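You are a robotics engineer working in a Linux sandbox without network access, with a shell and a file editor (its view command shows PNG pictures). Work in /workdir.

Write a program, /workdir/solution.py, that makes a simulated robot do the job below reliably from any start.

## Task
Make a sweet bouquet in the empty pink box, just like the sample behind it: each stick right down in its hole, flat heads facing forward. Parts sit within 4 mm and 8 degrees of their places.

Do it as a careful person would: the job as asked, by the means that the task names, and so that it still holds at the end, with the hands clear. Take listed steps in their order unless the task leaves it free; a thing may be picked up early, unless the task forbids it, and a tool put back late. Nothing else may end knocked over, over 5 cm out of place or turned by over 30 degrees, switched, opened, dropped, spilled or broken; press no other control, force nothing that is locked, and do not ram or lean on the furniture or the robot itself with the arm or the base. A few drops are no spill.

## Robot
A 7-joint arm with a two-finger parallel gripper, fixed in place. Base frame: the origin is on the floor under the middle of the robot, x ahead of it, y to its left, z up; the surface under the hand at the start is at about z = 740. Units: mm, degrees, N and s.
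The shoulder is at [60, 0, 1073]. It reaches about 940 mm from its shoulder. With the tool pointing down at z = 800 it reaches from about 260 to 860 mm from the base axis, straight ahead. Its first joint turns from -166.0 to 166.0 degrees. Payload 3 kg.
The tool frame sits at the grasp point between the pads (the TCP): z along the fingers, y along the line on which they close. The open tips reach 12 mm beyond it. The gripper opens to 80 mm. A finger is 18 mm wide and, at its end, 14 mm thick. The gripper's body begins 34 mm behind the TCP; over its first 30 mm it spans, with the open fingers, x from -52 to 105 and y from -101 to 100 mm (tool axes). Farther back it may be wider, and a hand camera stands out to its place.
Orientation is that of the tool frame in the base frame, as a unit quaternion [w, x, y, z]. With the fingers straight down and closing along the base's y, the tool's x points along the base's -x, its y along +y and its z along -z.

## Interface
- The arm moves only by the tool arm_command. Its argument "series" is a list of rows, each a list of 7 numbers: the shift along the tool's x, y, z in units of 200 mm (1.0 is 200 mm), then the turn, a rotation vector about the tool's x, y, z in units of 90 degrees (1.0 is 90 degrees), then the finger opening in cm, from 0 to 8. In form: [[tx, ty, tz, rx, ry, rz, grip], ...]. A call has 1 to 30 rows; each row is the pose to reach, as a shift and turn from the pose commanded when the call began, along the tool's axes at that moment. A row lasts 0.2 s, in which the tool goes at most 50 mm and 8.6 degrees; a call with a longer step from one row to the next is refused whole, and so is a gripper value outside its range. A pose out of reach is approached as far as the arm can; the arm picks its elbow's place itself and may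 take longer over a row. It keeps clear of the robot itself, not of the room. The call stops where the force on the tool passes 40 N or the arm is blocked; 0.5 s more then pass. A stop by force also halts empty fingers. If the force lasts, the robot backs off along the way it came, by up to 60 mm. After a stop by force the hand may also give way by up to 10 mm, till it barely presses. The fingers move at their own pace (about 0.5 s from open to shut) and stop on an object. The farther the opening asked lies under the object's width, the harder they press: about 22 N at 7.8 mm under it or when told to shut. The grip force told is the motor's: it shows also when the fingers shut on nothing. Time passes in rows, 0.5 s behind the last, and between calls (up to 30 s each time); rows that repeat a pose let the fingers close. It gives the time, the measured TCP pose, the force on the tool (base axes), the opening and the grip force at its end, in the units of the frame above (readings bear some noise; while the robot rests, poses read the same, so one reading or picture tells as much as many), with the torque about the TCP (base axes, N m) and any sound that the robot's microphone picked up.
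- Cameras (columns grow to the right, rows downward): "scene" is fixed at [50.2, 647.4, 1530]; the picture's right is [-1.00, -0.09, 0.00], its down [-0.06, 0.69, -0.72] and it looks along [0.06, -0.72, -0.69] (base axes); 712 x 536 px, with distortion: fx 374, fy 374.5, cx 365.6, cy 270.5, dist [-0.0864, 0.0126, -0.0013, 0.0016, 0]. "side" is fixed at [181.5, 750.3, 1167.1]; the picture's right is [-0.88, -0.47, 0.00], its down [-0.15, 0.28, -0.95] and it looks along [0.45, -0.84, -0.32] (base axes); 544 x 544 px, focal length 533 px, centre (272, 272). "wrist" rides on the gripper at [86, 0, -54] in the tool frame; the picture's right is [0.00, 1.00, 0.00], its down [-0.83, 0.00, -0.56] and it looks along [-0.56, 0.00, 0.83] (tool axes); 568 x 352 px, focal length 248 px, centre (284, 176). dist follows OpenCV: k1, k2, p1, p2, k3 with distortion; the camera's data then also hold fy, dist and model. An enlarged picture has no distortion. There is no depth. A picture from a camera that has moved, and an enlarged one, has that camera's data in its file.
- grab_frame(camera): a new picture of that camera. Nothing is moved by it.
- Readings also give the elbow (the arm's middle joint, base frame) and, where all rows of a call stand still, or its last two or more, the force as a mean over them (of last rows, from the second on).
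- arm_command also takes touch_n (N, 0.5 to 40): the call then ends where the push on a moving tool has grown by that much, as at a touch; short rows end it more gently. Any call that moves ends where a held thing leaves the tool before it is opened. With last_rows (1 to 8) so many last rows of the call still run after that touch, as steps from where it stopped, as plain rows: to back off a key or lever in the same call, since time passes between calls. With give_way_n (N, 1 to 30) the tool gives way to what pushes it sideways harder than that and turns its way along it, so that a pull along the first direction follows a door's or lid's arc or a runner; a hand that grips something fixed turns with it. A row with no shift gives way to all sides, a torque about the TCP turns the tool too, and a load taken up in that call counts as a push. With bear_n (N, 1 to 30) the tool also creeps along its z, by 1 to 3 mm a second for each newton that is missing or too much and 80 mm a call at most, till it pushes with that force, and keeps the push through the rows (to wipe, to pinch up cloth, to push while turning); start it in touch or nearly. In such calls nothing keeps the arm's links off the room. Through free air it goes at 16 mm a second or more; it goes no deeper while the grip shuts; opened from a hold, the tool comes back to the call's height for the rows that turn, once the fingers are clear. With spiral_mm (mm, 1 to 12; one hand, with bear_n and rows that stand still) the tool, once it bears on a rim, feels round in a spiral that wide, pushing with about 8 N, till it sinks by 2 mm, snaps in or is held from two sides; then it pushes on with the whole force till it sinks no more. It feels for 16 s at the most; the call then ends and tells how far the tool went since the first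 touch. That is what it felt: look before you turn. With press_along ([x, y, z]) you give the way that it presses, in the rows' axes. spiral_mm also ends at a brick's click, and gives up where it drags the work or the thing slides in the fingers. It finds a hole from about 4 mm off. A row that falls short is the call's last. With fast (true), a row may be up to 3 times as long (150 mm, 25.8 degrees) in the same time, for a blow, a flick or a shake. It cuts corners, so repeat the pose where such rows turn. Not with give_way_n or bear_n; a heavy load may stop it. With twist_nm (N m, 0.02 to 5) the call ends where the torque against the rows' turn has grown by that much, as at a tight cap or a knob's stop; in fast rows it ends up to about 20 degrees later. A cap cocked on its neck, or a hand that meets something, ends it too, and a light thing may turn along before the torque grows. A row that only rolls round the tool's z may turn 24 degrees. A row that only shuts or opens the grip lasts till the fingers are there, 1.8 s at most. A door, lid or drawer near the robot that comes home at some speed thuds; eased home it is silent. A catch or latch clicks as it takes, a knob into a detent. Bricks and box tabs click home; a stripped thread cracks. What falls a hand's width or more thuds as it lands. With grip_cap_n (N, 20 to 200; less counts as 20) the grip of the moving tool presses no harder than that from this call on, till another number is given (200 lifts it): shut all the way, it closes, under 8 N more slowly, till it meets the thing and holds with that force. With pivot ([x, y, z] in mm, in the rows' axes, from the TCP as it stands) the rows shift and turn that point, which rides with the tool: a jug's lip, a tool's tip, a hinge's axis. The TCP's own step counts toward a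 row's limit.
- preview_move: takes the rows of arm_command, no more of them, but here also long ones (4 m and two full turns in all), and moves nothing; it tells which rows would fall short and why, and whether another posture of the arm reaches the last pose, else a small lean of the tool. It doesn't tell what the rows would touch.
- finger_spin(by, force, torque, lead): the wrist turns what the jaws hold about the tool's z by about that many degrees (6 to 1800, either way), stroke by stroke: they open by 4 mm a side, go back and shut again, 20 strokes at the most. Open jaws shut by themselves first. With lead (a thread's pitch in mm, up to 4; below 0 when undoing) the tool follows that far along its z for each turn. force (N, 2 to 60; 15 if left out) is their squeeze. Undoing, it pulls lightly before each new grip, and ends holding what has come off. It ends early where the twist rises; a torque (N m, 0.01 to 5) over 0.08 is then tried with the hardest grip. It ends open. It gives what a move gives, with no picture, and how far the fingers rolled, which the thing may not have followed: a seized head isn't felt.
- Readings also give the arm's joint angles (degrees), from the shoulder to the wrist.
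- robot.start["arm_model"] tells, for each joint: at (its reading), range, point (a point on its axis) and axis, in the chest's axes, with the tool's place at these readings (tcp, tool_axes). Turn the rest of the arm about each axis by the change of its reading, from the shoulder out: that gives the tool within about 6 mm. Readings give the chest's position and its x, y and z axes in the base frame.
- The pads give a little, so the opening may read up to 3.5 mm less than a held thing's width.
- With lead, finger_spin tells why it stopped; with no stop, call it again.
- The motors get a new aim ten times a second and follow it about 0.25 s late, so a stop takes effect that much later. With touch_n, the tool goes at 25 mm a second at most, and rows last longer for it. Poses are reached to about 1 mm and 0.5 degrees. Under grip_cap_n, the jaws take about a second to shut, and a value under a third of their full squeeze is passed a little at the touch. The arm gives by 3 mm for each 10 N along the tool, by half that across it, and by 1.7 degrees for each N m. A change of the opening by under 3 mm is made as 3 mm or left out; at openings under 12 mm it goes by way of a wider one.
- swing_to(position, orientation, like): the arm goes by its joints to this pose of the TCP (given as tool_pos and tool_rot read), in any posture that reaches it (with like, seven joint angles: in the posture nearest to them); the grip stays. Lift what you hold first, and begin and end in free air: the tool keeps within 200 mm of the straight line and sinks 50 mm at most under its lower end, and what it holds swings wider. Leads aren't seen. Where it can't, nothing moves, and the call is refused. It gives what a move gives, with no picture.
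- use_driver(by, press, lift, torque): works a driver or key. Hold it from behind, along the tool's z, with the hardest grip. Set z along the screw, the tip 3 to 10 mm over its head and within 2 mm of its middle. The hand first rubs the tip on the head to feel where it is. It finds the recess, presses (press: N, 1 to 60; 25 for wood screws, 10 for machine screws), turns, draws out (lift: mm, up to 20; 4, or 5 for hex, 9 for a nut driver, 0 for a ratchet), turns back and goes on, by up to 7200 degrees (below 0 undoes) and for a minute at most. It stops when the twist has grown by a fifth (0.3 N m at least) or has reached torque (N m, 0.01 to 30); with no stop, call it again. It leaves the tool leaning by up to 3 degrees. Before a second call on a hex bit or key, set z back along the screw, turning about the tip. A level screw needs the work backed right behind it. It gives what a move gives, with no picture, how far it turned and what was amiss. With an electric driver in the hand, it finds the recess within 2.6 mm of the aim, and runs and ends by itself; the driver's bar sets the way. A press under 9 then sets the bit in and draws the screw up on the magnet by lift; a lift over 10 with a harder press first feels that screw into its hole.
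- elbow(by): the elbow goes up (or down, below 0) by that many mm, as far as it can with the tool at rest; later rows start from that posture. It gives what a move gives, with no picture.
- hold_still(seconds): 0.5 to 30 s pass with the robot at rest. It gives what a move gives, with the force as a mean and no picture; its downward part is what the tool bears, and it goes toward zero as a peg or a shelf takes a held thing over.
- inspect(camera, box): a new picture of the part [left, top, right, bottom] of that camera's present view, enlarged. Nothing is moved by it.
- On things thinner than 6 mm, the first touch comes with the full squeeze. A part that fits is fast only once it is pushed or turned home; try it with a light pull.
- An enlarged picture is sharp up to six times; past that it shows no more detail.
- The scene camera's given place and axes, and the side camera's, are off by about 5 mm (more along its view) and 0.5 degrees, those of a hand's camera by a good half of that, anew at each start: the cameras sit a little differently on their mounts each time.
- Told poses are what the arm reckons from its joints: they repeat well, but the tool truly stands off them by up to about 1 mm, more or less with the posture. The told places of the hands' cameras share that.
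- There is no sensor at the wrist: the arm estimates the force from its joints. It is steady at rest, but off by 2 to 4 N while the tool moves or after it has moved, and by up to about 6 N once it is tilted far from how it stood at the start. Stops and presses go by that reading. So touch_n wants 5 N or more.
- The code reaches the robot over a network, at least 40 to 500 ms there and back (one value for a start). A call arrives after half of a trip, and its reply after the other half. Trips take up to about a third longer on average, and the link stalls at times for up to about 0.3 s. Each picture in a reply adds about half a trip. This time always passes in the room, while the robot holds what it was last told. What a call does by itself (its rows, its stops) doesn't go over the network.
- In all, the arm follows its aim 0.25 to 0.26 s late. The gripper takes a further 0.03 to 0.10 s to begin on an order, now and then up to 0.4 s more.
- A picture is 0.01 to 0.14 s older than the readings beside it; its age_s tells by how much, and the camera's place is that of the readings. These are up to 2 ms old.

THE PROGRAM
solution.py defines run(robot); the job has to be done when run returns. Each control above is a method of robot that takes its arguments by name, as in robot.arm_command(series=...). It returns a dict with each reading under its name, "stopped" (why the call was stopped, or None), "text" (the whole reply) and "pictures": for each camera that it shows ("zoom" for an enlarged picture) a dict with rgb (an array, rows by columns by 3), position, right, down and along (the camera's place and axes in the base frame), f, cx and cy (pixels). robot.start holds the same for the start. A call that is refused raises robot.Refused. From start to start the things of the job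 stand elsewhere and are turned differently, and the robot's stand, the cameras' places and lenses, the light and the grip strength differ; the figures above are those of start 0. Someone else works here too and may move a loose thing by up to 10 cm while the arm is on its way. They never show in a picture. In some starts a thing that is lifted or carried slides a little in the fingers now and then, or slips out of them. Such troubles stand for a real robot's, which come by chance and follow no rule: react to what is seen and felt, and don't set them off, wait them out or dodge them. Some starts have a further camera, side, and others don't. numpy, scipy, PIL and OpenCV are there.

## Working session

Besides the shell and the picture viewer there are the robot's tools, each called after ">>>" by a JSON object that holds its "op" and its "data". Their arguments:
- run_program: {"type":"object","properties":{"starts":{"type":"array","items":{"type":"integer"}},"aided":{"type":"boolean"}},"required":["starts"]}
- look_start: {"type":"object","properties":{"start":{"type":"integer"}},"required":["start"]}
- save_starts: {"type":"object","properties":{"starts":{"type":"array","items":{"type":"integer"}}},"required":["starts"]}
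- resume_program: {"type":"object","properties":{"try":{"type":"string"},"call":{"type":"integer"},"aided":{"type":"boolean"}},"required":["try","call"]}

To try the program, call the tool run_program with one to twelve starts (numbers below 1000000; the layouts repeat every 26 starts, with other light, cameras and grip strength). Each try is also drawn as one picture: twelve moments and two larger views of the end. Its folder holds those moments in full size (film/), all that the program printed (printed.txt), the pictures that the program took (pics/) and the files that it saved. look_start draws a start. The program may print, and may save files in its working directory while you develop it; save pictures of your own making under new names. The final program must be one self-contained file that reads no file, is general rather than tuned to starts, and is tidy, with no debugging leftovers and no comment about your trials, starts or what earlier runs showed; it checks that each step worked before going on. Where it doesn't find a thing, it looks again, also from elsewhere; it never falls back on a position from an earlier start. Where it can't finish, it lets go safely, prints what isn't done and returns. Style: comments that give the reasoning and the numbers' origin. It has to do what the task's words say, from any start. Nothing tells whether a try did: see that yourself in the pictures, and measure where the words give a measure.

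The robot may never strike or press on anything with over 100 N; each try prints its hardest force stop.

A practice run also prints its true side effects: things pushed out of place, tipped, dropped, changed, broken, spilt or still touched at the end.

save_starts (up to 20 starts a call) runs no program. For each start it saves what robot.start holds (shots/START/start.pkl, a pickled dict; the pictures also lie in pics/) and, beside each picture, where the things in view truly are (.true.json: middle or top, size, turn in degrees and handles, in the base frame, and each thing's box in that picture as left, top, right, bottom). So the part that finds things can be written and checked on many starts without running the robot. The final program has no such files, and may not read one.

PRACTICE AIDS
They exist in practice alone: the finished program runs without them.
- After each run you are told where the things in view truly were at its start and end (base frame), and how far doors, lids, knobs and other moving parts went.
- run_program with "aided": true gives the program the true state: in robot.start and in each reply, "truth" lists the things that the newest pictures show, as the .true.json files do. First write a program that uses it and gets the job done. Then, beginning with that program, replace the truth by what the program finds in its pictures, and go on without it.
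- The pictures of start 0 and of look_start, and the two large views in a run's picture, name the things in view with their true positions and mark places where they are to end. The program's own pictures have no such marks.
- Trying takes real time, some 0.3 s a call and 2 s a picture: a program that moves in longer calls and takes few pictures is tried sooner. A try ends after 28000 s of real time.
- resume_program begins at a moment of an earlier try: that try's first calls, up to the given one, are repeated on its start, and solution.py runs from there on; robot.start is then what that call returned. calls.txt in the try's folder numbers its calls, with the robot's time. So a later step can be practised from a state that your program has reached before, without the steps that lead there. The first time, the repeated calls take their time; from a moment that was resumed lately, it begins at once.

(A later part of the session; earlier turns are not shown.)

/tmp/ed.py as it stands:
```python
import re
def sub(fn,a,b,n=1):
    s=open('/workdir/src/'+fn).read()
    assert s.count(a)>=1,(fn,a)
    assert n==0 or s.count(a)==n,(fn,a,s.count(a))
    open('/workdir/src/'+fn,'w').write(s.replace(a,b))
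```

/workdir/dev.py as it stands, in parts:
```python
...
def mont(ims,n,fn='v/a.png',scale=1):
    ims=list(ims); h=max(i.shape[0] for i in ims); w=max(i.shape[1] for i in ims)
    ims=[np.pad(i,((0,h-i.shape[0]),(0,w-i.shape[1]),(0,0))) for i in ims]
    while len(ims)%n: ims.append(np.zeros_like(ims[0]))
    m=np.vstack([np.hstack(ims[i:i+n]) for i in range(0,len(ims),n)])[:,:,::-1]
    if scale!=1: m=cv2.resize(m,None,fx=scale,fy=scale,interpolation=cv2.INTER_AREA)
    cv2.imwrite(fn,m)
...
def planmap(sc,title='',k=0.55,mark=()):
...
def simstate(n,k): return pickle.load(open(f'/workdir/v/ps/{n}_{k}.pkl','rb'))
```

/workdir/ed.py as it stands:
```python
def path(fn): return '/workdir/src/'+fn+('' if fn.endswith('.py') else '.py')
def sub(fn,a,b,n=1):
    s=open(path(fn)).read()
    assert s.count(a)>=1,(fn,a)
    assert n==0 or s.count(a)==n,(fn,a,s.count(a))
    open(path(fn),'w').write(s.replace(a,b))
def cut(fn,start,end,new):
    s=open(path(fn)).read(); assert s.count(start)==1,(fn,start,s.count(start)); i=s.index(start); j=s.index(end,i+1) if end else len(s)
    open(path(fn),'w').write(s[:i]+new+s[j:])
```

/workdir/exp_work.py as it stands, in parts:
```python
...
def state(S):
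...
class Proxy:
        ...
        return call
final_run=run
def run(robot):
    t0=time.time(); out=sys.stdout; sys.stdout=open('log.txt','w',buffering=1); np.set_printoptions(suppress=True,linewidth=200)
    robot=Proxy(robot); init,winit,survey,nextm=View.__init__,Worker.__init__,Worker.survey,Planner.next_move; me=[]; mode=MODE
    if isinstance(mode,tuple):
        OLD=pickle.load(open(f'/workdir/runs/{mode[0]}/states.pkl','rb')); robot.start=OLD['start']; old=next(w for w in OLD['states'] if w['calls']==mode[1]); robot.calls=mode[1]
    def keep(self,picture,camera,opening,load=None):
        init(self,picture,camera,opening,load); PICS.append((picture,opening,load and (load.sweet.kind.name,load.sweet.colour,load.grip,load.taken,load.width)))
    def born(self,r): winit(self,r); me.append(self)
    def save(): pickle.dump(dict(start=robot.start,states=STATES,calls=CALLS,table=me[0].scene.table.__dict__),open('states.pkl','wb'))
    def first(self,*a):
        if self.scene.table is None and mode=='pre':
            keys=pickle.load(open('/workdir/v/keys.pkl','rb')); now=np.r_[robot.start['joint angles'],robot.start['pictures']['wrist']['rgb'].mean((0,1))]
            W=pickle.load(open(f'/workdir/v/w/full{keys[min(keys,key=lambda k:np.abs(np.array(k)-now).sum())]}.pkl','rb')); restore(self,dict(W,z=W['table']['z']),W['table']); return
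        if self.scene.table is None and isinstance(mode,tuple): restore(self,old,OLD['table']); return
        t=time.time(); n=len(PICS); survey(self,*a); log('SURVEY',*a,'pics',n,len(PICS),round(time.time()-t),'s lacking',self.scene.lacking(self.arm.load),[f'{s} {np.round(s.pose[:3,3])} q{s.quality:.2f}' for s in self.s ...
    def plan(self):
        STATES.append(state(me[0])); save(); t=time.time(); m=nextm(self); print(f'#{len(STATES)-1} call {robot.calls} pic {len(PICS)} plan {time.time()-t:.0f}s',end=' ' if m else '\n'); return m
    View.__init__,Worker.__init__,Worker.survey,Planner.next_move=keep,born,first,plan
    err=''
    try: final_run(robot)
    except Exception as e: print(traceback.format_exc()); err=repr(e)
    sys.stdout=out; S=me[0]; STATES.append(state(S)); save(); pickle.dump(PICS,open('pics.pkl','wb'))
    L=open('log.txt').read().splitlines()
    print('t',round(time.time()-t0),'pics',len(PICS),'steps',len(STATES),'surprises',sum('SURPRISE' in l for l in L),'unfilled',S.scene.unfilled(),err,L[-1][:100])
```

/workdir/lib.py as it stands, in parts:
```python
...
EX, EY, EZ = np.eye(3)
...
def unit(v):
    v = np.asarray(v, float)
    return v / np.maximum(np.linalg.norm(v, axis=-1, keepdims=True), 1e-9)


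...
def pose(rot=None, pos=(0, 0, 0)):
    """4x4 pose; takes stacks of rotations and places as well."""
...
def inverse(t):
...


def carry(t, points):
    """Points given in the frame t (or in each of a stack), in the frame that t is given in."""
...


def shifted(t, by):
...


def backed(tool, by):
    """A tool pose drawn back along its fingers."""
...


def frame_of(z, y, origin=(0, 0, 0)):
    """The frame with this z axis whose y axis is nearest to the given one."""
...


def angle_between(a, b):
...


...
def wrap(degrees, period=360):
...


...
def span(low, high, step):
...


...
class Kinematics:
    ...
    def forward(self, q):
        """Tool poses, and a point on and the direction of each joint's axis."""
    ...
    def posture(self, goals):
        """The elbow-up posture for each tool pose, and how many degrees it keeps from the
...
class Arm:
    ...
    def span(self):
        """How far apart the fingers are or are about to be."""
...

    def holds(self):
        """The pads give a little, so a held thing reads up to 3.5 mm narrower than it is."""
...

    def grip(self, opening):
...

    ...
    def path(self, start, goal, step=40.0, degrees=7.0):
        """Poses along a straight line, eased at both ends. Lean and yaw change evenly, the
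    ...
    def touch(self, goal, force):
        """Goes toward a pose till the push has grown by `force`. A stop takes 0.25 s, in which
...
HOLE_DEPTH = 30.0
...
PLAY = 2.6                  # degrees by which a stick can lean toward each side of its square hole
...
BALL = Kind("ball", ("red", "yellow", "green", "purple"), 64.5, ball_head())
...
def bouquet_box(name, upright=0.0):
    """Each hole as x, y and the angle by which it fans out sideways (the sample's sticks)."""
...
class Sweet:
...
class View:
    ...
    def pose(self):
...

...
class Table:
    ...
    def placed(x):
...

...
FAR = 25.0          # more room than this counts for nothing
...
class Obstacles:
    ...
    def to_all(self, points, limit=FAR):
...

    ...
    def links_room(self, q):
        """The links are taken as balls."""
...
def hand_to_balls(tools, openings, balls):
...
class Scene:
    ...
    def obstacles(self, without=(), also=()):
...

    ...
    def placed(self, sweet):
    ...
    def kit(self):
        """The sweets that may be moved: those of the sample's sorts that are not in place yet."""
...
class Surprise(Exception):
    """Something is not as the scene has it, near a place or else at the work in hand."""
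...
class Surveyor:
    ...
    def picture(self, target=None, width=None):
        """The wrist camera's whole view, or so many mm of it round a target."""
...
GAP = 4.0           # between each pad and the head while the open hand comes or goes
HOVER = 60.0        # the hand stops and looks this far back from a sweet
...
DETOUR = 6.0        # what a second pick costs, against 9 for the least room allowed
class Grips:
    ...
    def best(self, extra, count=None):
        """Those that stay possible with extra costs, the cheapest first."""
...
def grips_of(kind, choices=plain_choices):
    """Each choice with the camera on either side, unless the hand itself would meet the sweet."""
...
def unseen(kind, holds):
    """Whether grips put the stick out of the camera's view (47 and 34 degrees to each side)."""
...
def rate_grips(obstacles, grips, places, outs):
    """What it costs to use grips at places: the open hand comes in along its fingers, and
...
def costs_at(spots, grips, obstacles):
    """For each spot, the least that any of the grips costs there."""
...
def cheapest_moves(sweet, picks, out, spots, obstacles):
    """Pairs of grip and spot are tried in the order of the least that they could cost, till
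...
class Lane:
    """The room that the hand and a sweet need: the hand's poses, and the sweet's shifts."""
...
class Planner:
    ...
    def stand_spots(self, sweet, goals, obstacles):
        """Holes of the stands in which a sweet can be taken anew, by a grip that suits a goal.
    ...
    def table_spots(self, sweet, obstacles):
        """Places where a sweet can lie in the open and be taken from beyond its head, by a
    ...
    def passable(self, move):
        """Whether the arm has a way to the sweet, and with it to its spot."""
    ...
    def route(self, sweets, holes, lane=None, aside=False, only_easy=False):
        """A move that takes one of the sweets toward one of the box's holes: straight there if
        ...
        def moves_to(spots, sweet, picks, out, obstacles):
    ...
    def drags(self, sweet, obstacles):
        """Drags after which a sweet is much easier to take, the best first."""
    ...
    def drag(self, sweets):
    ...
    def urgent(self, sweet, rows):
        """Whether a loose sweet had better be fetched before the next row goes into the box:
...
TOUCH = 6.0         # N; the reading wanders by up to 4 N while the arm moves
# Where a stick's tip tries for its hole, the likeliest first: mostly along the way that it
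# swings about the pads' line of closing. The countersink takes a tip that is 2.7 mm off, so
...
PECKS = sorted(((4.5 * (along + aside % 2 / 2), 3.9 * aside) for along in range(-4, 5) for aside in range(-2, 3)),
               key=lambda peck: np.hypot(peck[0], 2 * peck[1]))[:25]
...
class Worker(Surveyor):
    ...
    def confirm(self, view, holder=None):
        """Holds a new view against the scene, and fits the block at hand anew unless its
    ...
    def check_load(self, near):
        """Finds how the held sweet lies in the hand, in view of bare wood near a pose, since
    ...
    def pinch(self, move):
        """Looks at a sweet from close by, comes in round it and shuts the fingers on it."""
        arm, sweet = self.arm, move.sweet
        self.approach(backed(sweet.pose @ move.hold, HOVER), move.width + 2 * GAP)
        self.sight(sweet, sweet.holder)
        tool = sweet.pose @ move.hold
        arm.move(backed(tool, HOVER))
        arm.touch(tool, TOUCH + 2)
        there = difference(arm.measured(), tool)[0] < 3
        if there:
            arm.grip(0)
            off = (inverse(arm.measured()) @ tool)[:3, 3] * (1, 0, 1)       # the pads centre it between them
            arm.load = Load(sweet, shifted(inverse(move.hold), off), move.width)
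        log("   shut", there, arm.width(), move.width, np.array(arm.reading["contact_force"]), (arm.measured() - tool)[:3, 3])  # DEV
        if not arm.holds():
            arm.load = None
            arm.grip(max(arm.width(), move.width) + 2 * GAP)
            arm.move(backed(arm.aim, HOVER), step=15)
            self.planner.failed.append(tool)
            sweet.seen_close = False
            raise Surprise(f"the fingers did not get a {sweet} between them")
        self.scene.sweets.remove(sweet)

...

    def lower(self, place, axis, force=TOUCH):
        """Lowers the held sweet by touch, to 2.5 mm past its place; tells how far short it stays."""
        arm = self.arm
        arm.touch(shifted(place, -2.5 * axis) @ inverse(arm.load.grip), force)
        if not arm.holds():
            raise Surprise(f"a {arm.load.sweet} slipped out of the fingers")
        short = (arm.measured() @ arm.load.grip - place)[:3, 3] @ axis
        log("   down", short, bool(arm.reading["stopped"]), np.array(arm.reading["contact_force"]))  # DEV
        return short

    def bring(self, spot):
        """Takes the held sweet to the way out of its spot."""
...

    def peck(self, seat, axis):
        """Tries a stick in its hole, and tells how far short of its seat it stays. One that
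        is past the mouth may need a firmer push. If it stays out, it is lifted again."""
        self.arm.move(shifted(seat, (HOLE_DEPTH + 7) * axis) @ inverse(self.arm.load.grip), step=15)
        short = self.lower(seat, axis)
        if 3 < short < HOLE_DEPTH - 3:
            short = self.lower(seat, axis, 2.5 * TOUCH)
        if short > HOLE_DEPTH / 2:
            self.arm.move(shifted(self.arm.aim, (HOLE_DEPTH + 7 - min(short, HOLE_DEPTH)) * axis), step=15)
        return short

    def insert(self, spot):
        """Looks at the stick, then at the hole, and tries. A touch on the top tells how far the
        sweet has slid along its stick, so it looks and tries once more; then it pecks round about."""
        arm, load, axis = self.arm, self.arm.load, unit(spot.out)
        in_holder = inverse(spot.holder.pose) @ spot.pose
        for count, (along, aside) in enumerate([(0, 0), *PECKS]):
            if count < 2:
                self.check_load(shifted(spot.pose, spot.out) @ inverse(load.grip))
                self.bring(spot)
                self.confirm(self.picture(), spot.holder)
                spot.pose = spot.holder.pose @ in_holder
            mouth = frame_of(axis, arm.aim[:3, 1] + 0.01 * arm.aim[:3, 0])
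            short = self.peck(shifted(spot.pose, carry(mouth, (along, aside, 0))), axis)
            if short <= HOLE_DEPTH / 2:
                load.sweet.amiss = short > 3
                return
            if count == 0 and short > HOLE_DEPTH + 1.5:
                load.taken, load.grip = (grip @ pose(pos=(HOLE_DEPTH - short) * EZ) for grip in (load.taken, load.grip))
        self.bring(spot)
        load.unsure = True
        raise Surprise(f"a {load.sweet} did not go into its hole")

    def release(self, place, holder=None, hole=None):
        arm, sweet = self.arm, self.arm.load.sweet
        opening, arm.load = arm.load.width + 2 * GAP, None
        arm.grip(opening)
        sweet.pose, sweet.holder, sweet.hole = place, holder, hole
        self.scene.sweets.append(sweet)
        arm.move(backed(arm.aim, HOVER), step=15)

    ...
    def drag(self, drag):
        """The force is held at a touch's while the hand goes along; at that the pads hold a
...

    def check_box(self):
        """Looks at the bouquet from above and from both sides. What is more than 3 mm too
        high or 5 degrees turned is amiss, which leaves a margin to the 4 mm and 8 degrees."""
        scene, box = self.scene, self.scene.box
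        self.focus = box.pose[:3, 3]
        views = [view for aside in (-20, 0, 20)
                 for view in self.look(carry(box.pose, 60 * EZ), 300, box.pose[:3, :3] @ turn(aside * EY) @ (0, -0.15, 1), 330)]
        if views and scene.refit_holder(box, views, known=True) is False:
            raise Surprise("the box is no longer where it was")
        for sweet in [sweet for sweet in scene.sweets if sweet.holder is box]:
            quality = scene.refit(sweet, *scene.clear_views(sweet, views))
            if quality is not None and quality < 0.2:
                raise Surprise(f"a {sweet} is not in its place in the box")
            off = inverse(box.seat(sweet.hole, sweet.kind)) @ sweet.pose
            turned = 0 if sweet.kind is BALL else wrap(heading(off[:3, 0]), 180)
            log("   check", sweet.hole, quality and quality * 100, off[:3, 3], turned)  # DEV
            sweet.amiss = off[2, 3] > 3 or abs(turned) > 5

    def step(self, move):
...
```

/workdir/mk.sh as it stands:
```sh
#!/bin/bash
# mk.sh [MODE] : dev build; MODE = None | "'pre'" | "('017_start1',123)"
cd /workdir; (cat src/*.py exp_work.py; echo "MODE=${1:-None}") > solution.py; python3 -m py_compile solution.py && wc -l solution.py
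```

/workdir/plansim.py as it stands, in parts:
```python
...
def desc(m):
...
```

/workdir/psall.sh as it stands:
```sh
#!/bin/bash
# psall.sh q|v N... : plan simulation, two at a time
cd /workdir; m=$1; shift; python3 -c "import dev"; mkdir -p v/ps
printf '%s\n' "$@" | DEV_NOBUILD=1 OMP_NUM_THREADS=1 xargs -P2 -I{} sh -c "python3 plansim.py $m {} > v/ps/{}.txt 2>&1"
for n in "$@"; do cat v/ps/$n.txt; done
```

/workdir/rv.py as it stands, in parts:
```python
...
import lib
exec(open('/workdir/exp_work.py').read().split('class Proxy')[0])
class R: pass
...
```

```bash
cd /workdir && cat > /tmp/a.py <<'E'
import sys; sys.path.insert(0,'/workdir')
from plansim import *
P=simstate(7,7); sc=P.scene; s=[s for s in sc.kit() if str(s)=='yellow ball'][0]; ob=sc.obstacles([s])
picks,out=P.picks(s,ob); print(s.pose, len(picks),picks.costs[:5],picks.costs[-1], np.unique(angle_between(picks.holds[:,:3,2],-EZ).round(),return_counts=True), unseen(s.kind,picks.holds).mean())
goals=P.goals(s,[2],ob); print(len(goals))
for m in cheapest_moves(s,picks,out,goals,ob): print(desc(m),P.passable(m))
sp=P.stand_spots(s,goals,ob); print(len(sp),sorted(round(x.cost,1) for x in sp)[:20])
for m in cheapest_moves(s,picks,out,sp,ob): print(desc(m),P.passable(m))
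P=simstate(11,23); sc=P.scene; s=sc.kit()[0]; ob=sc.obstacles([s]); goals=P.goals(s,[7],ob); print(len(goals),costs_at(goals,grips_of(s.kind),ob))
mont([planmap(simstate(7,7).scene,'7',.7),planmap(sc,'11',.7)],2)
E
python3 /tmp/a.py
```

```text
[[  0.   -0.2   1.  160. ]
 [  1.    0.    0.  400. ]
 [  0.    1.    0.2 753.5]
 [  0.    0.    0.    1. ]] 23 [2.5 2.5 2.8 2.8 2.8] 35.02483166400568 (array([ 30.,  45.,  60.,  75.,  90., 105., 120.]), array([1, 1, 8, 6, 5, 1, 1])) 0.08695652173913043
12
yellow ball   loose->box   2 ball tilt 30 lean 49,24 cost 35.0 True
yellow ball   loose->box   2 ball tilt 30 lean 49,24 cost 35.0 True
28 [np.float64(9.0), np.float64(9.0), np.float64(9.0), np.float64(9.0), np.float64(9.0), np.float64(9.0), np.float64(9.0), np.float64(9.0), np.float64(22.5), np.float64(22.5), np.float64(22.5), np.float64(22.5), np.float64(22.8), np.float64(22.8), np.float64(22.8), np.float64(22.8), np.float64(22.8), np.float64(22.8), np.float64(22.8), np.float64(22.8)]
yellow ball   loose->stand 8 ball tilt 60 lean 19,60 cost 38.3 True
yellow ball   loose->stand 8 ball tilt 60 lean 19,60 cost 38.3 True
yellow ball   loose->stand 8 ball tilt 75 lean 4,75 cost 38.8 True
yellow ball   loose->stand 8 ball tilt 75 lean 4,75 cost 38.8 True
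yellow ball   loose->stand 8 ball tilt 75 lean 4,75 cost 38.8 True
yellow ball   loose->stand 8 ball tilt 45 lean 34,45 cost 39.1 True
yellow ball   loose->stand 8 ball tilt 75 lean 4,75 cost 39.1 True
yellow ball   loose->stand 8 ball tilt 75 lean 4,75 cost 39.1 True
2 [inf inf]
```

View /workdir/v/a.png

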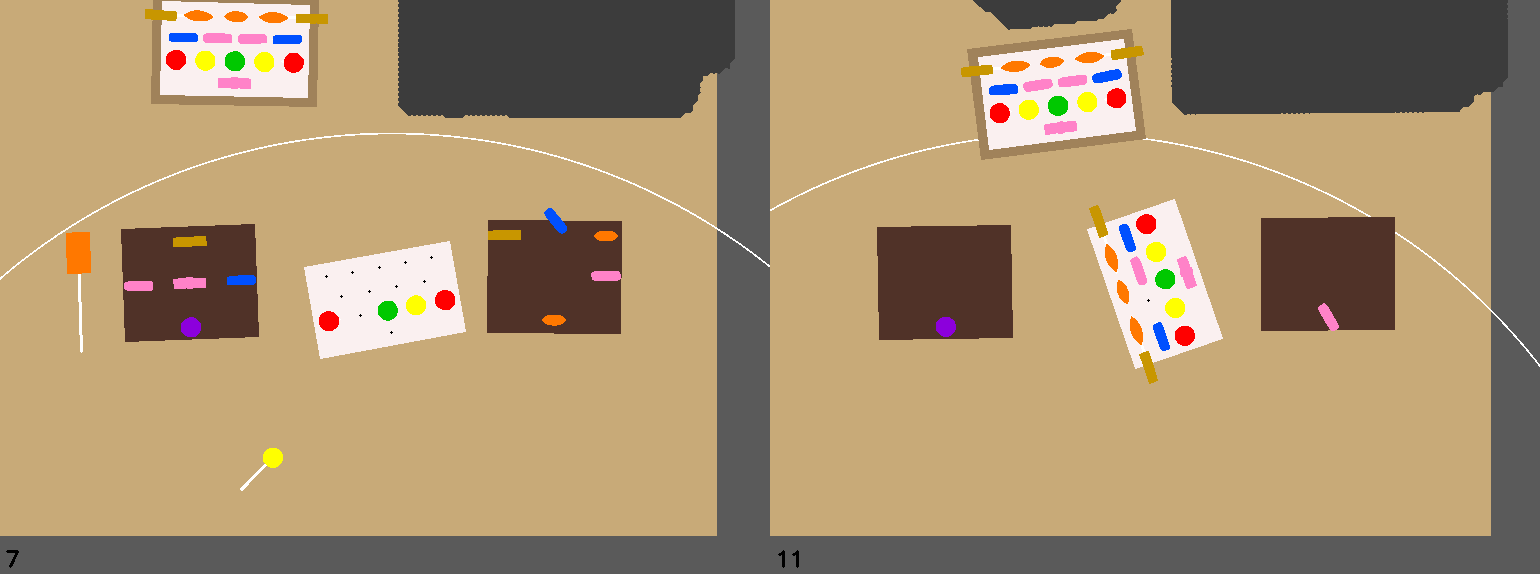

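```bash
cd /workdir && cat > /tmp/e.py <<'E'
import sys; sys.path.insert(0,'/workdir')
from ed import sub,cut
# links as balls, shared with the lanes
cut('g_room','    def links_room','    def arm_room','''    def links_room(self, q):
        return (self.to_all(link_balls(self.model, q), LINK_RADII.max() + FAR) - LINK_RADII).min(1)

''')
sub('g_room','''LAST_LINK = np.array([0, 0, -1.0]) * np.array([[140], [175], [210], [245]])
''','''LINK_RADII = np.repeat([56, 80], [4, 6])


def link_balls(model, q):
    """The middles of the balls that stand for the last link, the wrist and the forearm."""
    tools, points, axes = model.forward(q)
    elbow, wrist = points[:, 3], points[:, 5]
    return np.stack([backed(tools, by)[:, :3, 3] for by in (140, 175, 210, 245)]
                    + [wrist + side * 45 * axes[:, 5] for side in (-1, 1)]
                    + [wrist + share * (elbow - wrist) for share in (0.25, 0.5, 0.75, 1)], 1)
''')
cut('i_plan','class Lane','class Drag','''class Lane:
    """The room that the arm and a sweet need: the hand's poses, and the sweet's shifts."""

    def __init__(self, model, sweet, tools, opening, shifts):
        self.tools, self.openings = np.array(tools), np.full(len(tools), opening)
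        self.swept = cKDTree((sweet.body()[:, :3] + shifts[:, None]).reshape(-1, 3))
        self.links = link_balls(model, model.posture(self.tools)[0])

    def blocked_by(self, kind, place):
        body = np.c_[carry(place, kind.body[:, :3]), kind.body[:, 3]]
        return (hand_to_balls(self.tools, self.openings, body).min() < 5 or self.swept.query(body[:, :3])[0].min() < 4
                or (cKDTree(body[:, :3]).query(self.links)[0] - LINK_RADII).min() < 10)


def grip_lanes(model, sweet, grips, out):
    """Yields the cost and the lane of each grip."""
    for tool, width, cost in zip(sweet.pose @ grips.holds, grips.widths, grips.costs):
        tools = [backed(tool, by) for by in (0, 30, HOVER)] + [shifted(tool, out)]
        yield cost, Lane(model, sweet, tools, width + 2 * GAP, span(0.15, 1, 0.08)[:, None] * out)


''')
sub('i_plan','''    def lane(self):
''','''    def lane(self, model):
''')
sub('i_plan','return Lane(self.sweet, tools, 0,','return Lane(model, self.sweet, tools, 0,')
sub('i_plan','''        grips = grips_of(sweet.kind).best(0, 60)
        grips = grips.best(np.min([rate_grips(obstacles, grips, goal.pose, goal.out) for goal in goals] or [0], 0), 8)
''','''        grips = grips_of(sweet.kind).best(0, 60)
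        grips = grips.best(np.min([rate_grips(obstacles, grips, goal.pose, goal.out) for goal in goals] or [0], 0),
                           30 if sweet.kind is BALL else 8)
''')
sub('i_plan','''            if min((move.cost for move in moves), default=np.inf) > 3 * DETOUR and not case[0].holder:
                moves += moves_to(self.table_spots(case[0], case[3]), *case)
''','''            sweet, picks, _, obstacles = case
            handy = ((picks.costs < DETOUR) & (picks.holds[:, 2, 2] < -0.7)).any() and not self.arm.load
            if min((move.cost for move in moves), default=np.inf) > 3 * DETOUR and not sweet.holder and (lane or not handy):
                moves += moves_to(self.table_spots(sweet, obstacles), *case)
''')
cut('i_plan','    def unblock','    def advance','''    def lanes(self, sweet, holes, movable):
        """The picks, drags and ways into the box that would be much easier without the movable
        sweets, each with its cost."""
        model, bare, full = self.arm.model, self.scene.obstacles([sweet, *movable]), self.scene.obstacles([sweet])
        picks, out = self.picks(sweet, bare)
        picks = picks[picks.costs < self.picks(sweet, full)[0].costs.min(initial=np.inf) - DETOUR]
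        yield from grip_lanes(model, sweet, picks[:20], out)
        yield from ((drag.cost, drag.lane(model)) for drag in self.drags(sweet, bare)[:8])
        grips = grips_of(sweet.kind).best(0, 60)
        now = costs_at(self.goals(sweet, holes, full), grips, full).min(initial=np.inf)
        for goal in self.goals(sweet, holes, bare)[:4] if now > 2 * DETOUR else ():
            puts = grips.best(rate_grips(bare, grips, goal.pose, goal.out), 6)
            yield from grip_lanes(model, Sweet(sweet.kind, sweet.colour, goal.pose), puts[puts.costs < now - DETOUR], goal.out)

    def unblock(self, sweets, holes):
        """A move that takes another sweet out of the lane that the fewest block. One that is
        in its place in the box counts double, as it has to go back."""
        scene, options = self.scene, []
        for sweet in sweets:
            movable = [other for other in scene.sweets if (other in scene.kit() or scene.placed(other))
                       and other is not sweet and self.detours[str(other)] <= 8]
            for cost, lane in self.lanes(sweet, holes, movable):
                blockers = [other for other in movable if lane.blocked_by(other.kind, other.pose)]
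                options.append((cost + DETOUR * sum(1 + scene.placed(other) for other in blockers), lane, blockers))
        for _, lane, blockers in sorted((option for option in options if option[2]), key=lambda option: option[0])[:5]:
            move = self.route(blockers, holes, lane, aside=True) or self.drag(blockers)
            if move:
                return move
        return None

''')
E
python3 /tmp/e.py && grep -n LAST_LINK src/*; time ./psall.sh q 7 11
```

```text
== 010_start7 20 moves 123 s
    0 orange toffee loose->stand 7 long tilt 90 lean 10,90 cost 23.3 7.9s
    4 red ball      loose->stand 6 ball tilt 89 lean 6,89 cost 20.8 22.1s
    6 yellow ball   loose->table None stick tilt 105 lean 29,21 cost 53.4 14.2s
    7 yellow ball   loose->stand 8 ball tilt 60 lean 19,60 cost 13.6 7.0s
    9 blue swirl    loose->box   6 edge tilt 15 lean 16,19 cost 20.0 9.5s
   18 orange toffee loose->stand 8 stick tilt 90 lean 0,90 cost 21.9 5.7s
== 011_start11 25 moves 244 s
    0 orange toffee DRAG [  5.2 -29.5] lean 30 cost 80.1 16.5s
    1 orange toffee loose->stand 6 long tilt 90 lean 20,90 cost 30.2 15.2s
    6 yellow ball   loose->stand 7 ball tilt 75 lean 16,75 cost 12.8 11.6s
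    8 blue swirl    DRAG [ 60.  103.9] lean 0 cost 30.4 17.6s
    9 gold star     stand->stand 0 face tilt 0 lean 1,0 cost 6.0 17.7s
   10 orange toffee stand->stand 6 face tilt 0 lean 0,0 cost 12.0 17.4s
   11 pink swirl    loose->stand 6 face tilt 60 lean 20,60 cost 41.6 20.0s
   12 orange toffee DRAG [-137.9  115.7] lean 20 cost 32.0 8.7s
   16 blue swirl    loose->table None edge tilt 90 lean 0,0 cost 33.9 21.0s
   17 blue swirl    loose->stand 8 edge tilt 50 lean 40,50 cost 17.8 10.9s
   24 orange toffee loose->box   13 long tilt 90 lean 0,90 cost 17.0 8.0s
real	4m4.764s
user	5m41.453s
sys	0m22.406s
```

```bash
cd /workdir
python3 -c "
import json,glob
f=sorted(glob.glob('shots/0/pics/*.true.json'))[0]; d=json.load(open(f)); print(f,d.keys()); print(d['things'][0]); print(d['things'][5])"; cat src/f_sweets.py | sed -n '/^def fit_sweet/,$p'
```

```text
shots/0/pics/000_scene.true.json dict_keys(['time_s', 'things'])
{'name': 'bouquet box', 'centre': [535.0, -48.0, 762.0], 'size': [210.0, 132.0, 45.0], 'yaw': -53.0, 'tilt': 0, 'foot_top_z': [740.0, 785.0], 'box': [190, 254, 258, 327]}
{'name': 'swirl lollipop', 'centre': [590.0, 139.0, 806.0], 'size': [40.0, 12.0, 120.0], 'yaw': -87.0, 'tilt': 1, 'foot_top_z': [746.0, 866.0], 'box': [158, 310, 177, 337]}
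def fit_sweet(sweet, views, blinds, anchor, leeway, reaches=(6, 4, 2.5, 2)):
    """Fits a sweet to its outlines. It is expected within `leeway` (three in mm, three in
    degrees) of its present pose, along and about the axes of the frame `anchor`. Gives the
    shares of the head's outline and of the stick that are found where they should be."""
    start, x = inverse(anchor) @ sweet.pose, np.zeros(7)
    leeway = np.r_[leeway, 0.5]         # the last: by how many pixels a colour may spread
    near = list(zip(views, blinds))

    def placed(x):
        return anchor @ pose(turn(x[3:6]), x[:3]) @ start

    def misses(x, found, spread):
        place = placed(x)
        return np.concatenate([[]] + [
            (((view.project(carry(place, points)) - pixels) * normals).sum(1) + spread) / view.scale(place[:3, 3])
            for (view, _), (points, pixels, normals, _) in zip(near, found)])

    for reach in reaches:
        heads = [head_edges(view, sweet, blind, reach) for view, blind in near]
        sticks = [stick_edges(view, sweet, blind, reach) for view, blind in near]

        def cost(x):
            """Outlines share their faults, so each point counts as if it were good to 2 mm."""
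            off = np.r_[misses(x, heads, x[6]), misses(x, sticks, 0)] / (reach / 4)
            return np.r_[np.sign(off) * np.sqrt(np.log1p(off ** 2)) * reach / 8, x / leeway]

        x = least_squares(cost, x, max_nfev=15).x
        sweet.pose = placed(x)
    return [(np.abs(misses(x, found, spread)) < 1.3).sum() / max(sum(edges[3] for edges in found), 1)
            for found, spread in ((heads, x[6]), (sticks, 0))]


def stick_in_hand(view, load):
    """The grip that lays a held stick on the grey line that a view shows against wood, up to
    that line's end; None if there is no such line. A sweet turns in the pads by some 6
    degrees about their line of closing, and by 2 otherwise."""
    kind, across = load.sweet.kind, load.taken[:3, :2]
    units = lattice(span(-3, 3, 0.06), span(-3, 3, 0.06))
    spread = np.linalg.cholesky(across.T @ np.diag([2, 6, 2]) ** 2 @ across)
    grips = pose(turn(units @ spread.T @ across.T)) @ load.taken
    prior = view.tool @ load.taken
    ray = unit(carry(prior, kind.tip) - view.eye) @ prior[:3, :3]
    line = -span(kind.neck + 4, kind.reach, 2)[:, None] * EZ
    # seen aslant, a stick ends in the rim of its chamfered tip
    places = carry(view.tool @ grips, np.r_[line, line[-1:] + TIP_RADIUS * ray[2] * unit(ray * (1, 1, 0))])
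    pixels = view.project(places)
    steps, pixels, scale = np.diff(pixels, axis=1), (pixels[:, 1:] + pixels[:, :-1]) / 2, view.scale(places[:, 1:])
    aside = unit(steps.sum(1, keepdims=True))[..., ::-1] * (1, -1) * (STICK_RADIUS * scale)[..., None]
    grey = -view.tone[..., 0] - view.tone[..., 1]       # 0.5 on a stick, 0.15 at most on wood
    sides = [view.sample(grey, pixels + 0.5 * side * aside) - view.sample(grey, pixels + 1.8 * side * aside) for side in (-1, 1)]
    blind = widened(view.fingers, 4)
    fill_hull(blind, view.project(carry(prior, 1.15 * kind.head)))
    lengths = np.linalg.norm(steps, axis=-1) / scale * (1 - view.sample(blind, pixels, outside=1))
    evidence = ((np.clip(np.minimum(*sides) / 0.3, 0, 1) - 0.35) * lengths).sum(1)
    best = np.argmax(evidence - (units ** 2).sum(1) / 8)
    end, way = pixels[best, -1], unit(steps[best].sum(0))
    beyond = end + np.outer(span(2, 5, 1), way) * scale[best, -1]
    if evidence[best] < 5 or view.sample(grey, beyond).mean() > 0.8 * np.median(view.sample(grey, pixels[best, -8:])):
        return None
    # The end is known to 1.5 mm along the line and to 0.6 mm across it. Where that says
    # little of the turn, the odds decide: most sweets stay as they were taken.
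    off = (pixels[:, -1] - end) @ np.array([way / 1.5, way[::-1] * (1, -1) / 0.6]).T / scale[best, -1]
    return grips[np.argmin((off ** 2).sum(1) + 2 * np.log1p(9 * (units ** 2).sum(1)))]


def search_sample(sample, views, top, box):
    """The sample's sweets hide its top, so it is found by them: as the pose near the box
    that has the most heads over its holes, at the height of whichever kind. A head is a
    patch of its own size; a larger patch of that colour counts for nothing."""
    step, half, border = 5.0, 700.0, 28
    maps = []
    for kind in KINDS:
        cells = level_grid(box.pose[:3, 3], half, step, top + kind.reach - HOLE_DEPTH)
        shares = [hits / (seen + 1) for hits, seen in (plan_view(views, [colour], cells) for colour in kind.colours)]
        maps.append(np.max([ndimage.gaussian_filter(share, 1.2) - ndimage.gaussian_filter(share, 7)
                            for share in shares], 0).astype(np.float32))
    inner, best = len(cells) - 2 * border, (0, None)
    for yaw in range(0, 360, 4):
        sample.pose, score = pose(turn(yaw * EZ)), 0
        for hole in range(len(sample.holes)):
            index = [border + np.rint(sample.seat(hole, kind)[:2, 3] / step).astype(int) for kind in KINDS]
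            score = score + np.max([image[y:y + inner, x:x + inner] for image, (x, y) in zip(maps, index)], 0)
        if score.max() > best[0]:
            row, column = np.unravel_index(score.argmax(), score.shape)
            best = (score.max(), shifted(sample.pose, (*cells[border + row, border + column, :2], top)))
    sample.pose = best[1] if best[0] > 3 else None      # a clear head counts about 0.5


def stray_heads(views, known, holders, table):
    """Places where several views agree on a patch of colour that no known thing explains.
    Gives colours and places, the surest first."""
    found = []
    for colour in COLOURS:
        patches = []
        for view in views:
            explained = view.hidden.copy()
            for sweet in known:
                if alike(sweet.colour, colour):
                    fill_hull(explained, view.project(carry(sweet.pose, 1.25 * sweet.kind.head)))
            for holder in holders * (colour == "pink"):
                explained |= cv2.dilate(stripes(view, holder), disc(2))
            scale = view.f / (view.eye[2] - table.z)
            patch = np.uint8(view.patch(colour, scale) > explained)
            patches.append(cv2.morphologyEx(patch, cv2.MORPH_OPEN, disc(3 * scale)))
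        cores = [cv2.GaussianBlur(patch.astype(np.float32), (0, 0), 7 * view.f / (view.eye[2] - table.z))
                 for patch, view in zip(patches, views)]
        for patch, view in zip(patches, views):
            rays = view.rays(cv2.connectedComponentsWithStats(patch)[3][1:])
            for ray in rays[rays[:, 2] < -0.4]:
                places = view.eye + ((table.z + np.arange(4, 190, 2) - view.eye[2]) / ray[2])[:, None] * ray
                votes, seen = np.sum([(other.sample(core, other.project(places)), other.shows(other.project(places)))
                                      for other, core in zip(views, cores)], 0)
                room = np.min([table.inside(places), table.pillar_distance(places) + 10,
                               REACH - np.linalg.norm(places[:, :2], axis=1)]
                              + [holder.distance(places) - 2 for holder in holders], 0)
                score = (votes - 0.2 * seen) * (room > 0)
                if score.max() > 0.7:       # two clear views give about 1.2
                    found.append((score.max(), colour, places[score.argmax()]))
    return [entry[1:] for entry in sorted(found, key=lambda entry: -entry[0])]


def stick_directions(kind, middle, views, holders, table):
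    """The ways from a head's middle along which the views show a thin white line, and which
    do not lead through the table or a block's side: the best three, 10 degrees apart or more."""
    azimuth, slant = np.radians(lattice(np.arange(0, 360, 3), np.arange(-84, 45, 4))).T
    ways = np.c_[np.cos(slant) * np.cos(azimuth), np.cos(slant) * np.sin(azimuth), np.sin(slant)]
    points = middle + ways[:, None] * np.linspace(kind.neck + 6, kind.reach - 3, 12)[:, None]
    possible = points[:, -1, 2] > table.z - 5
    for holder in holders:
        possible &= (holder.distance(points).min(1) > -4) | (ways[:, 2] < -0.7)
    ways, points, hits, seen = ways[possible], points[possible], 0, 0
    for view in views:
        if view.frames(middle, 30):
            scale = view.scale(middle)
            lines = cv2.morphologyEx(-view.tone[..., 1], cv2.MORPH_TOPHAT, disc(4 * scale + 1))
            lines = cv2.GaussianBlur(np.clip(lines * 5, 0, 1) * (1 - view.any_of(COLOURS)), (0, 0), 1.5 * scale)
            blind = view.hidden.copy()
            for holder in holders:
                if holder.may_hide(middle, view.eye):
                    fill_hull(blind, view.project(holder.corners()))
            pixels = view.project(points)
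            shown = view.sample(widened(blind, 2 * scale), pixels, outside=1) < 0.5
            hits, seen = hits + shown * view.sample(lines, pixels), seen + shown
    score, found = np.sqrt(hits / (seen + 0.5) + np.zeros(points.shape[:2])).sum(1), []
    while len(found) < 3 and score.max(initial=0) > 0:
        found.append(ways[score.argmax()])
        score[angle_between(ways, found[-1]) < 10] = 0
    return found
```

```bash
cd /workdir && grep -h "down\|stop" runs/019_start0/log.txt runs/019_start1/log.txt | head -60; grep -h check runs/019_start1/log.txt | tail -15
```

```text
   down -0.8 True [-2.   0.4  0.3]
   down -0.5 False [-2.7  1.8  3.4]
   down -1.5 True [-2.4  0.3  1.5]
   down 0.1 False [-1.5  0.4  4.4]
   down 0.5 True [-1.8  0.1  0.3]
   down -0.0 True [-1.4  1.6  0.3]
   down -0.2 False [-3.5  1.3  4.1]
   down 0.0 True [-1.6  1.1  0.2]
   down 0.4 False [-2.7  0.6  5.9]
   down -0.7 False [-2.  -0.5  2.6]
   down -1.0 False [-0.4  0.   4. ]
      stop 27.5 [-3.1  1.   1.9]
   down -0.3 True [-2.2  3.   2.1]
      stop 34.8 [-0.7  1.3 -1. ]
   down 31.3 True [-2.1  1.6  1.5]
      stop 5.4 [-2.   1.2 -0.6]
   down 2.8 True [-0.1  1.1  0.2]
   down -1.5 True [-1.1  1.  -0.3]
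   down -1.5 True [-2.6  2.   0.1]
   down -0.3 False [-1.   0.3  4.2]
      stop 31.6 [-1.4  0.3 -0.4]
   down 26.5 True [-1.2  1.   0.5]
   down 26.4 True [-1.1  0.5  0.5]
   down -2.8 False [-1.5  0.5 -0.6]
   down -1.1 False [-0.5 -0.2  1.5]
   down 0.5 True [-1.6  0.6  0.2]
   down -0.7 True [-1.3  0.8  5. ]
      stop 4.1 [ 1.1 -1.3  2.2]
   down -0.4 True [-0.2 -1.2  2.5]
   down -0.2 False [-0.3 -0.8  3.4]
      stop 9.4 [ 0.1 -1.   1.6]
   down 6.8 True [ 0.3 -1.2  1.6]
      stop 3.3 [2.6 0.9 4.1]
   down 0.6 True [2.6 0.9 3.3]
      stop 3.2 [-0.1 -0.9  1. ]
   down 0.7 True [-0.1 -1.   1.4]
      stop 3.1 [-1.8 -2.7  1.5]
   down 0.5 True [-1.9 -2.3  1.7]
   down 0.6 False [-0.9  0.7  8.6]
      stop 8.1 [ 1.6 -2.   1. ]
   down 3.4 True [ 1.1 -1.6  0.7]
   down -1.2 False [1.2 1.3 6.9]
   down -1.2 False [-0.2 -1.3  3. ]
   down -0.4 True [-0.2 -0.9  1.8]
   down -0.1 True [ 0.1 -0.1  1.1]
   down 0.3 False [-0.6 -0.9  6. ]
   down -0.5 True [ 1.  -1.3  0.3]
      stop 33.2 [2.9 1.2 3.8]
   down 30.7 True [2.8 1.3 4. ]
      stop 33.0 [1.7 0.8 2.5]
   down 30.5 True [1.6 0.9 2.6]
      stop 32.9 [1.5 1.6 4. ]
   down 30.3 True [1.1 1.3 3.6]
      stop 33.0 [2.7 0.6 5.6]
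   down 30.5 True [ 2.6 -0.1  4.6]
      stop 32.7 [2.4 0.6 2.6]
   down 30.2 True [2.9 0.8 2.7]
      stop 32.3 [3.7 0.4 2.5]
   down 30.2 True [4.2 0.3 2.7]
      stop 32.5 [2.9 1.  3.5]
   check 5 99.2 [ 2.4 -0.8 -0.9] 0
   check 2 98.3 [-2.3  0.2  0.7] 0
   check 3 96.7 [-2.1 -2.4  0.6] 0
   check 4 99.2 [ 2.5 -1.1  0.4] 0
   check 7 90.8 [-4.2  1.6  0.2] 0.3
   check 1 100.0 [-2.2 -0.6 -0.7] 0
   check 9 80.3 [ 3.3 -0.  -0.8] 0.0
   check 8 93.3 [ 4.4 -1.8 -0.1] -0.1
   check 6 67.8 [-3.6 -0.  -0. ] -1.1
   check 11 67.5 [-3.3 -1.4 -0.2] -1.3
   check 12 65.5 [ 5.7 -7.6 -0.8] 0.2
   check 10 80.0 [-1.6 -0.9 -0.3] -1.3
   check 0 65.5 [0.1 1.1 0.3] 0.7
   check 14 86.5 [ 1.5 -0.1 -0.1] 1.7
   check 13 63.4 [ 4.2 -0.4 -0.2] -1.0
```

```bash
cd /workdir && cat > /tmp/e.py <<'E'
import sys; sys.path.insert(0,'/workdir')
from ed import sub,cut
cut('j_work','    def lower(self','        if not arm.holds():','''    def lower(self, place, axis, force=TOUCH, past=2.5):
        """Lowers the held sweet by touch, to a little past its place; tells how far short it stays."""
        arm = self.arm
        arm.touch(shifted(place, -past * axis) @ inverse(arm.load.grip), force)
''')
cut('j_work','    def peck(self','    def release(self','''    def peck(self, seat, axis):
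        """Tries a stick in its hole, and tells how far short of its seat it stays. Only one that
        is well past the mouth gets a firmer push, as any other might fold over in the pads.
        If it stays out, or finds no bottom, it is lifted again."""
        self.arm.move(shifted(seat, (HOLE_DEPTH + 7) * axis) @ inverse(self.arm.load.grip), step=15)
        short = self.lower(seat, axis)
        if 3 < short < HOLE_DEPTH - 8:
            short = self.lower(seat, axis, force=2.5 * TOUCH)
        elif short < -2:
            short = self.lower(seat, axis, past=2 - SEATED[0])
        if not SEATED[0] < short < SEATED[1]:
            self.arm.move(shifted(self.arm.aim, (HOLE_DEPTH + 7 - min(short, HOLE_DEPTH)) * axis), step=15)
        return short

    def insert(self, spot):
        """Looks at the stick, then at the hole, and tries. A touch on the top tells how far the
        sweet has slid along its stick, so it looks and tries once more; then it pecks round about."""
        arm, load, axis = self.arm, self.arm.load, unit(spot.out)
        in_holder = inverse(spot.holder.pose) @ spot.pose
        for count, (along, aside) in enumerate([(0, 0), *PECKS]):
            if count < 2:
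                self.check_load(shifted(spot.pose, spot.out) @ inverse(load.grip))
                self.bring(spot)
                self.confirm(self.picture(), spot.holder)
                spot.pose = spot.holder.pose @ in_holder
            mouth = frame_of(axis, arm.aim[:3, 1] + 0.01 * arm.aim[:3, 0])
            short = self.peck(shifted(spot.pose, carry(mouth, (along, aside, 0))), axis)
            if short <= SEATED[0]:
                break
            if short < SEATED[1]:
                load.sweet.amiss = short > 3
                return
            if count == 0 and short > HOLE_DEPTH + 1.5:
                load.taken, load.grip = (grip @ pose(pos=(HOLE_DEPTH - short) * EZ) for grip in (load.taken, load.grip))
        self.bring(spot)
        load.unsure = True
        raise Surprise(f"a {load.sweet} did not go into its hole")

''')
sub('j_work','''# Where a stick's tip tries''','''SEATED = (-8, 15)   # mm short of its seat that a stick in its hole may seem, if it has slid in the pads
# Where a stick's tip tries''')
cut('j_work','    def check_box(self','        scene, box = self.scene','''    def check_box(self):
        """Looks at the bouquet from above and from both sides. What is more than 3 mm too high,
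        5 degrees turned or 3.7 mm off at its middle is amiss, which leaves a margin to the 4 mm
        and 8 degrees. Each stick rests against a side of its hole, so only a lean to the front or
        back can add to that."""
''')
sub('j_work','''            sweet.amiss = off[2, 3] > 3 or abs(turned) > 5
''','''            lever = (sweet.kind.reach + sweet.kind.half[2] - HOLE_DEPTH) / 2
            lean = np.hypot(off[1, 3] / (sweet.kind.reach - HOLE_DEPTH / 2), np.radians(PLAY))
            sweet.amiss = off[2, 3] > 3 or abs(turned) > 5 or lever * lean > 3.7
''')
s=open('/workdir/exp_work.py').read()
s=s.replace("final_run=run\n",'''LAST={}
def true_things(robot):
    T=robot.grab_frame(camera='scene').get('truth')
    if isinstance(T,dict): T=T.get('things',T)
    return T or []
def watch(robot):
    if 'truth' not in robot.start: return
    T=true_things(robot); old=LAST.get('T'); LAST['T']=T
    for t in T if old else []:
        d=min([np.linalg.norm(np.subtract(t['centre'],o['centre'])) for o in old if o['name']==t['name']],default=999)
        if d>4: print('      TRUE moved',t['name'],t['centre'],'yaw',t['yaw'],'tilt',t['tilt'],round(d))
def verdict(robot,sc):
    if 'truth' not in robot.start or sc.box.pose is None: return ''
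    T=true_things(robot); b=[t for t in T if 'box' in t['name']][0]; box=bouquet_box('b'); box.pose=pose(sc.box.pose[:3,:3],(*b['centre'][:2],785)); out=[]; worst=[0,0,0]
    for s in sc.pattern:
        seat=box.seat(s.hole,s.kind); c=carry(seat,(s.kind.half[2]-s.kind.reach)/2*EZ)
        t=min([t for t in T if t['name'].startswith(s.kind.name)],key=lambda t:np.linalg.norm(t['centre']-c),default=None)
        if t is None: out.append(f'{s.hole}:unseen'); continue
        e=(t['centre']-c)@box.pose[:3,:3]; dt=t['tilt']-angle_between(seat[:3,2],EZ); dy=0 if s.kind is BALL else wrap(t['yaw']-b['yaw'],180)
        print('   TRUE',s.hole,s,e.round(1),'tilt',round(dt,1),'yaw',dy); worst=np.maximum(worst,[np.linalg.norm(e),abs(dt),abs(dy)])
        if np.linalg.norm(e)>4 or abs(dy)>6: out.append(f'{s.hole}:{np.linalg.norm(e):.1f}/{dy:.0f}')
    return f'TRUE worst {np.round(worst,1)} {out}'
final_run=run
''')
s=s.replace("        STATES.append(state(me[0])); save(); t=time.time()","        watch(robot); STATES.append(state(me[0])); save(); t=time.time()")
s=s.replace("    sys.stdout=out; S=me[0];","    S=me[0]; last=open('log.txt').read().splitlines()[-1][:100]\n    try: err+=verdict(robot,S.scene)\n    except Exception as e: print(traceback.format_exc())\n    sys.stdout=out;")
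s=s.replace("err,L[-1][:100])","err,last)")
open('/workdir/exp_work.py','w').write(s)
E
python3 /tmp/e.py && ./mk.sh "'pre'"
```

```text
2675 solution.py
```

>>> {"op": "run_program", "data": {"starts": [7,11], "aided": true}}

```text
start 7: the program ran to its end; ended at 2207 s after 1042 calls; force stops 1, the hardest at 40 N; side effects: none; picture: runs/026_start7/film.png
truly, at the start (base frame, mm): bouquet box middle [433.0, 447.0, 762.0], turned -35.0 degrees; ball lollipop middle [155.0, 665.0, 785.0], turned -43.0 degrees; ball lollipop middle [265.0, 565.0, 785.0], turned -43.0 degrees; swirl lollipop middle [198.0, 710.0, 806.0], turned -43.0 degrees; bow pick middle [252.0, 661.0, 774.0], turned -43.0 degrees; swirl lollipop middle [307.0, 611.0, 806.0], turned -43.0 degrees; toffee pick middle [133.0, 764.0, 747.0], turned 137.0 degrees; star pick middle [294.0, 704.0, 828.0], turned -43.0 degrees; toffee pick middle [380.0, 651.0, 747.0], turned 157.0 degrees; ball lollipop middle [531.0, 307.0, 785.0], turned -45.0 degrees; ball lollipop middle [686.0, 147.0, 753.0], turned -149.0 degrees; ball lollipop middle [600.0, 179.0, 749.0], turned -154.0 degrees; swirl lollipop middle [686.0, 355.0, 800.0], turned -96.0 degrees; swirl lollipop middle [680.0, 247.0, 806.0], turned -45.0 degrees; star pick middle [619.0, 393.0, 828.0], turned -45.0 degrees; toffee pick middle [722.0, 289.0, 831.0], turned -45.0 degrees
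truly, at the end (base frame, mm): bouquet box middle [433.0, 447.0, 762.0], turned -35.0 degrees; ball lollipop middle [457.0, 410.0, 793.0], turned 21.0 degrees; ball lollipop middle [489.0, 389.0, 792.0], turned 142.0 degrees; swirl lollipop middle [463.0, 448.0, 815.0], turned 113.0 degrees; bow pick middle [406.0, 406.0, 783.0], turned 145.0 degrees; swirl lollipop middle [386.0, 499.0, 813.0], turned 145.0 degrees; toffee pick middle [462.0, 485.0, 840.0], turned -35.0 degrees; star pick middle [536.0, 433.0, 833.0], turned 145.0 degrees; toffee pick middle [500.0, 458.0, 839.0], turned -35.0 degrees; ball lollipop middle [423.0, 435.0, 794.0], turned 136.0 degrees; ball lollipop middle [359.0, 478.0, 792.0], turned -114.0 degrees; ball lollipop middle [391.0, 457.0, 793.0], turned -17.0 degrees; swirl lollipop middle [498.0, 421.0, 813.0], turned -35.0 degrees; swirl lollipop middle [422.0, 474.0, 815.0], turned 145.0 degrees; star pick middle [384.0, 538.0, 833.0], turned 145.0 degrees; toffee pick middle [420.0, 513.0, 839.0], turned 145.0 degrees
t 2004 pics 193 steps 38 surprises 9 unfilled [] TRUE worst [ 2.8  4.  32. ] ['8:2.8/-32'] Not sure: the pink swirl in hole 8 may stand too high or turned.

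start 11: the program ran to its end; ended at 1686 s after 774 calls; force stops 0; side effects: none; picture: runs/026_start11/film.png
truly, at the start (base frame, mm): bouquet box middle [550.0, 359.0, 762.0], turned 63.0 degrees; ball lollipop middle [244.0, 581.0, 785.0], turned -44.0 degrees; ball lollipop middle [351.0, 478.0, 785.0], turned -44.0 degrees; swirl lollipop middle [288.0, 625.0, 806.0], turned -44.0 degrees; bow pick middle [341.0, 574.0, 774.0], turned -44.0 degrees; swirl lollipop middle [394.0, 523.0, 806.0], turned -44.0 degrees; toffee pick middle [331.0, 668.0, 831.0], turned -44.0 degrees; star pick middle [384.0, 616.0, 828.0], turned -44.0 degrees; toffee pick middle [491.0, 557.0, 747.0], turned -174.0 degrees; ball lollipop middle [637.0, 201.0, 785.0], turned -45.0 degrees; ball lollipop middle [689.0, 149.0, 785.0], turned -45.0 degrees; ball lollipop middle [662.0, 35.0, 753.0], turned -55.0 degrees; swirl lollipop middle [637.0, 308.0, 746.0], turned 149.0 degrees; swirl lollipop middle [895.0, 162.0, 753.0], turned -46.0 degrees; star pick middle [725.0, 287.0, 828.0], turned -45.0 degrees; toffee pick middle [881.0, 176.0, 747.0], turned -175.0 degrees
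truly, at the end (base frame, mm): bouquet box middle [551.0, 359.0, 762.0], turned 63.0 degrees; ball lollipop middle [546.0, 317.0, 793.0], turned 9.0 degrees; ball lollipop middle [600.0, 423.0, 792.0], turned 153.0 degrees; swirl lollipop middle [549.0, 387.0, 815.0], turned -116.0 degrees; bow pick middle [593.0, 338.0, 783.0], turned -117.0 degrees; swirl lollipop middle [506.0, 305.0, 813.0], turned -117.0 degrees; toffee pick middle [488.0, 336.0, 839.0], turned -117.0 degrees; star pick middle [468.0, 297.0, 833.0], turned -117.0 degrees; toffee pick middle [509.0, 384.0, 840.0], turned -116.0 degrees; ball lollipop middle [565.0, 351.0, 794.0], turned -110.0 degrees; ball lollipop middle [530.0, 282.0, 792.0], turned -111.0 degrees; ball lollipop middle [583.0, 388.0, 793.0], turned 82.0 degrees; swirl lollipop middle [565.0, 428.0, 813.0], turned 64.0 degrees; swirl lollipop middle [528.0, 344.0, 815.0], turned -117.0 degrees; star pick middle [550.0, 463.0, 833.0], turned -117.0 degrees; toffee pick middle [531.0, 424.0, 839.0], turned 63.0 degrees
t 1656 pics 130 steps 33 surprises 2 unfilled [] TRUE worst [3.9 4.  1. ] [] The bouquet is made: 15 sweets stand as in the sample.
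```

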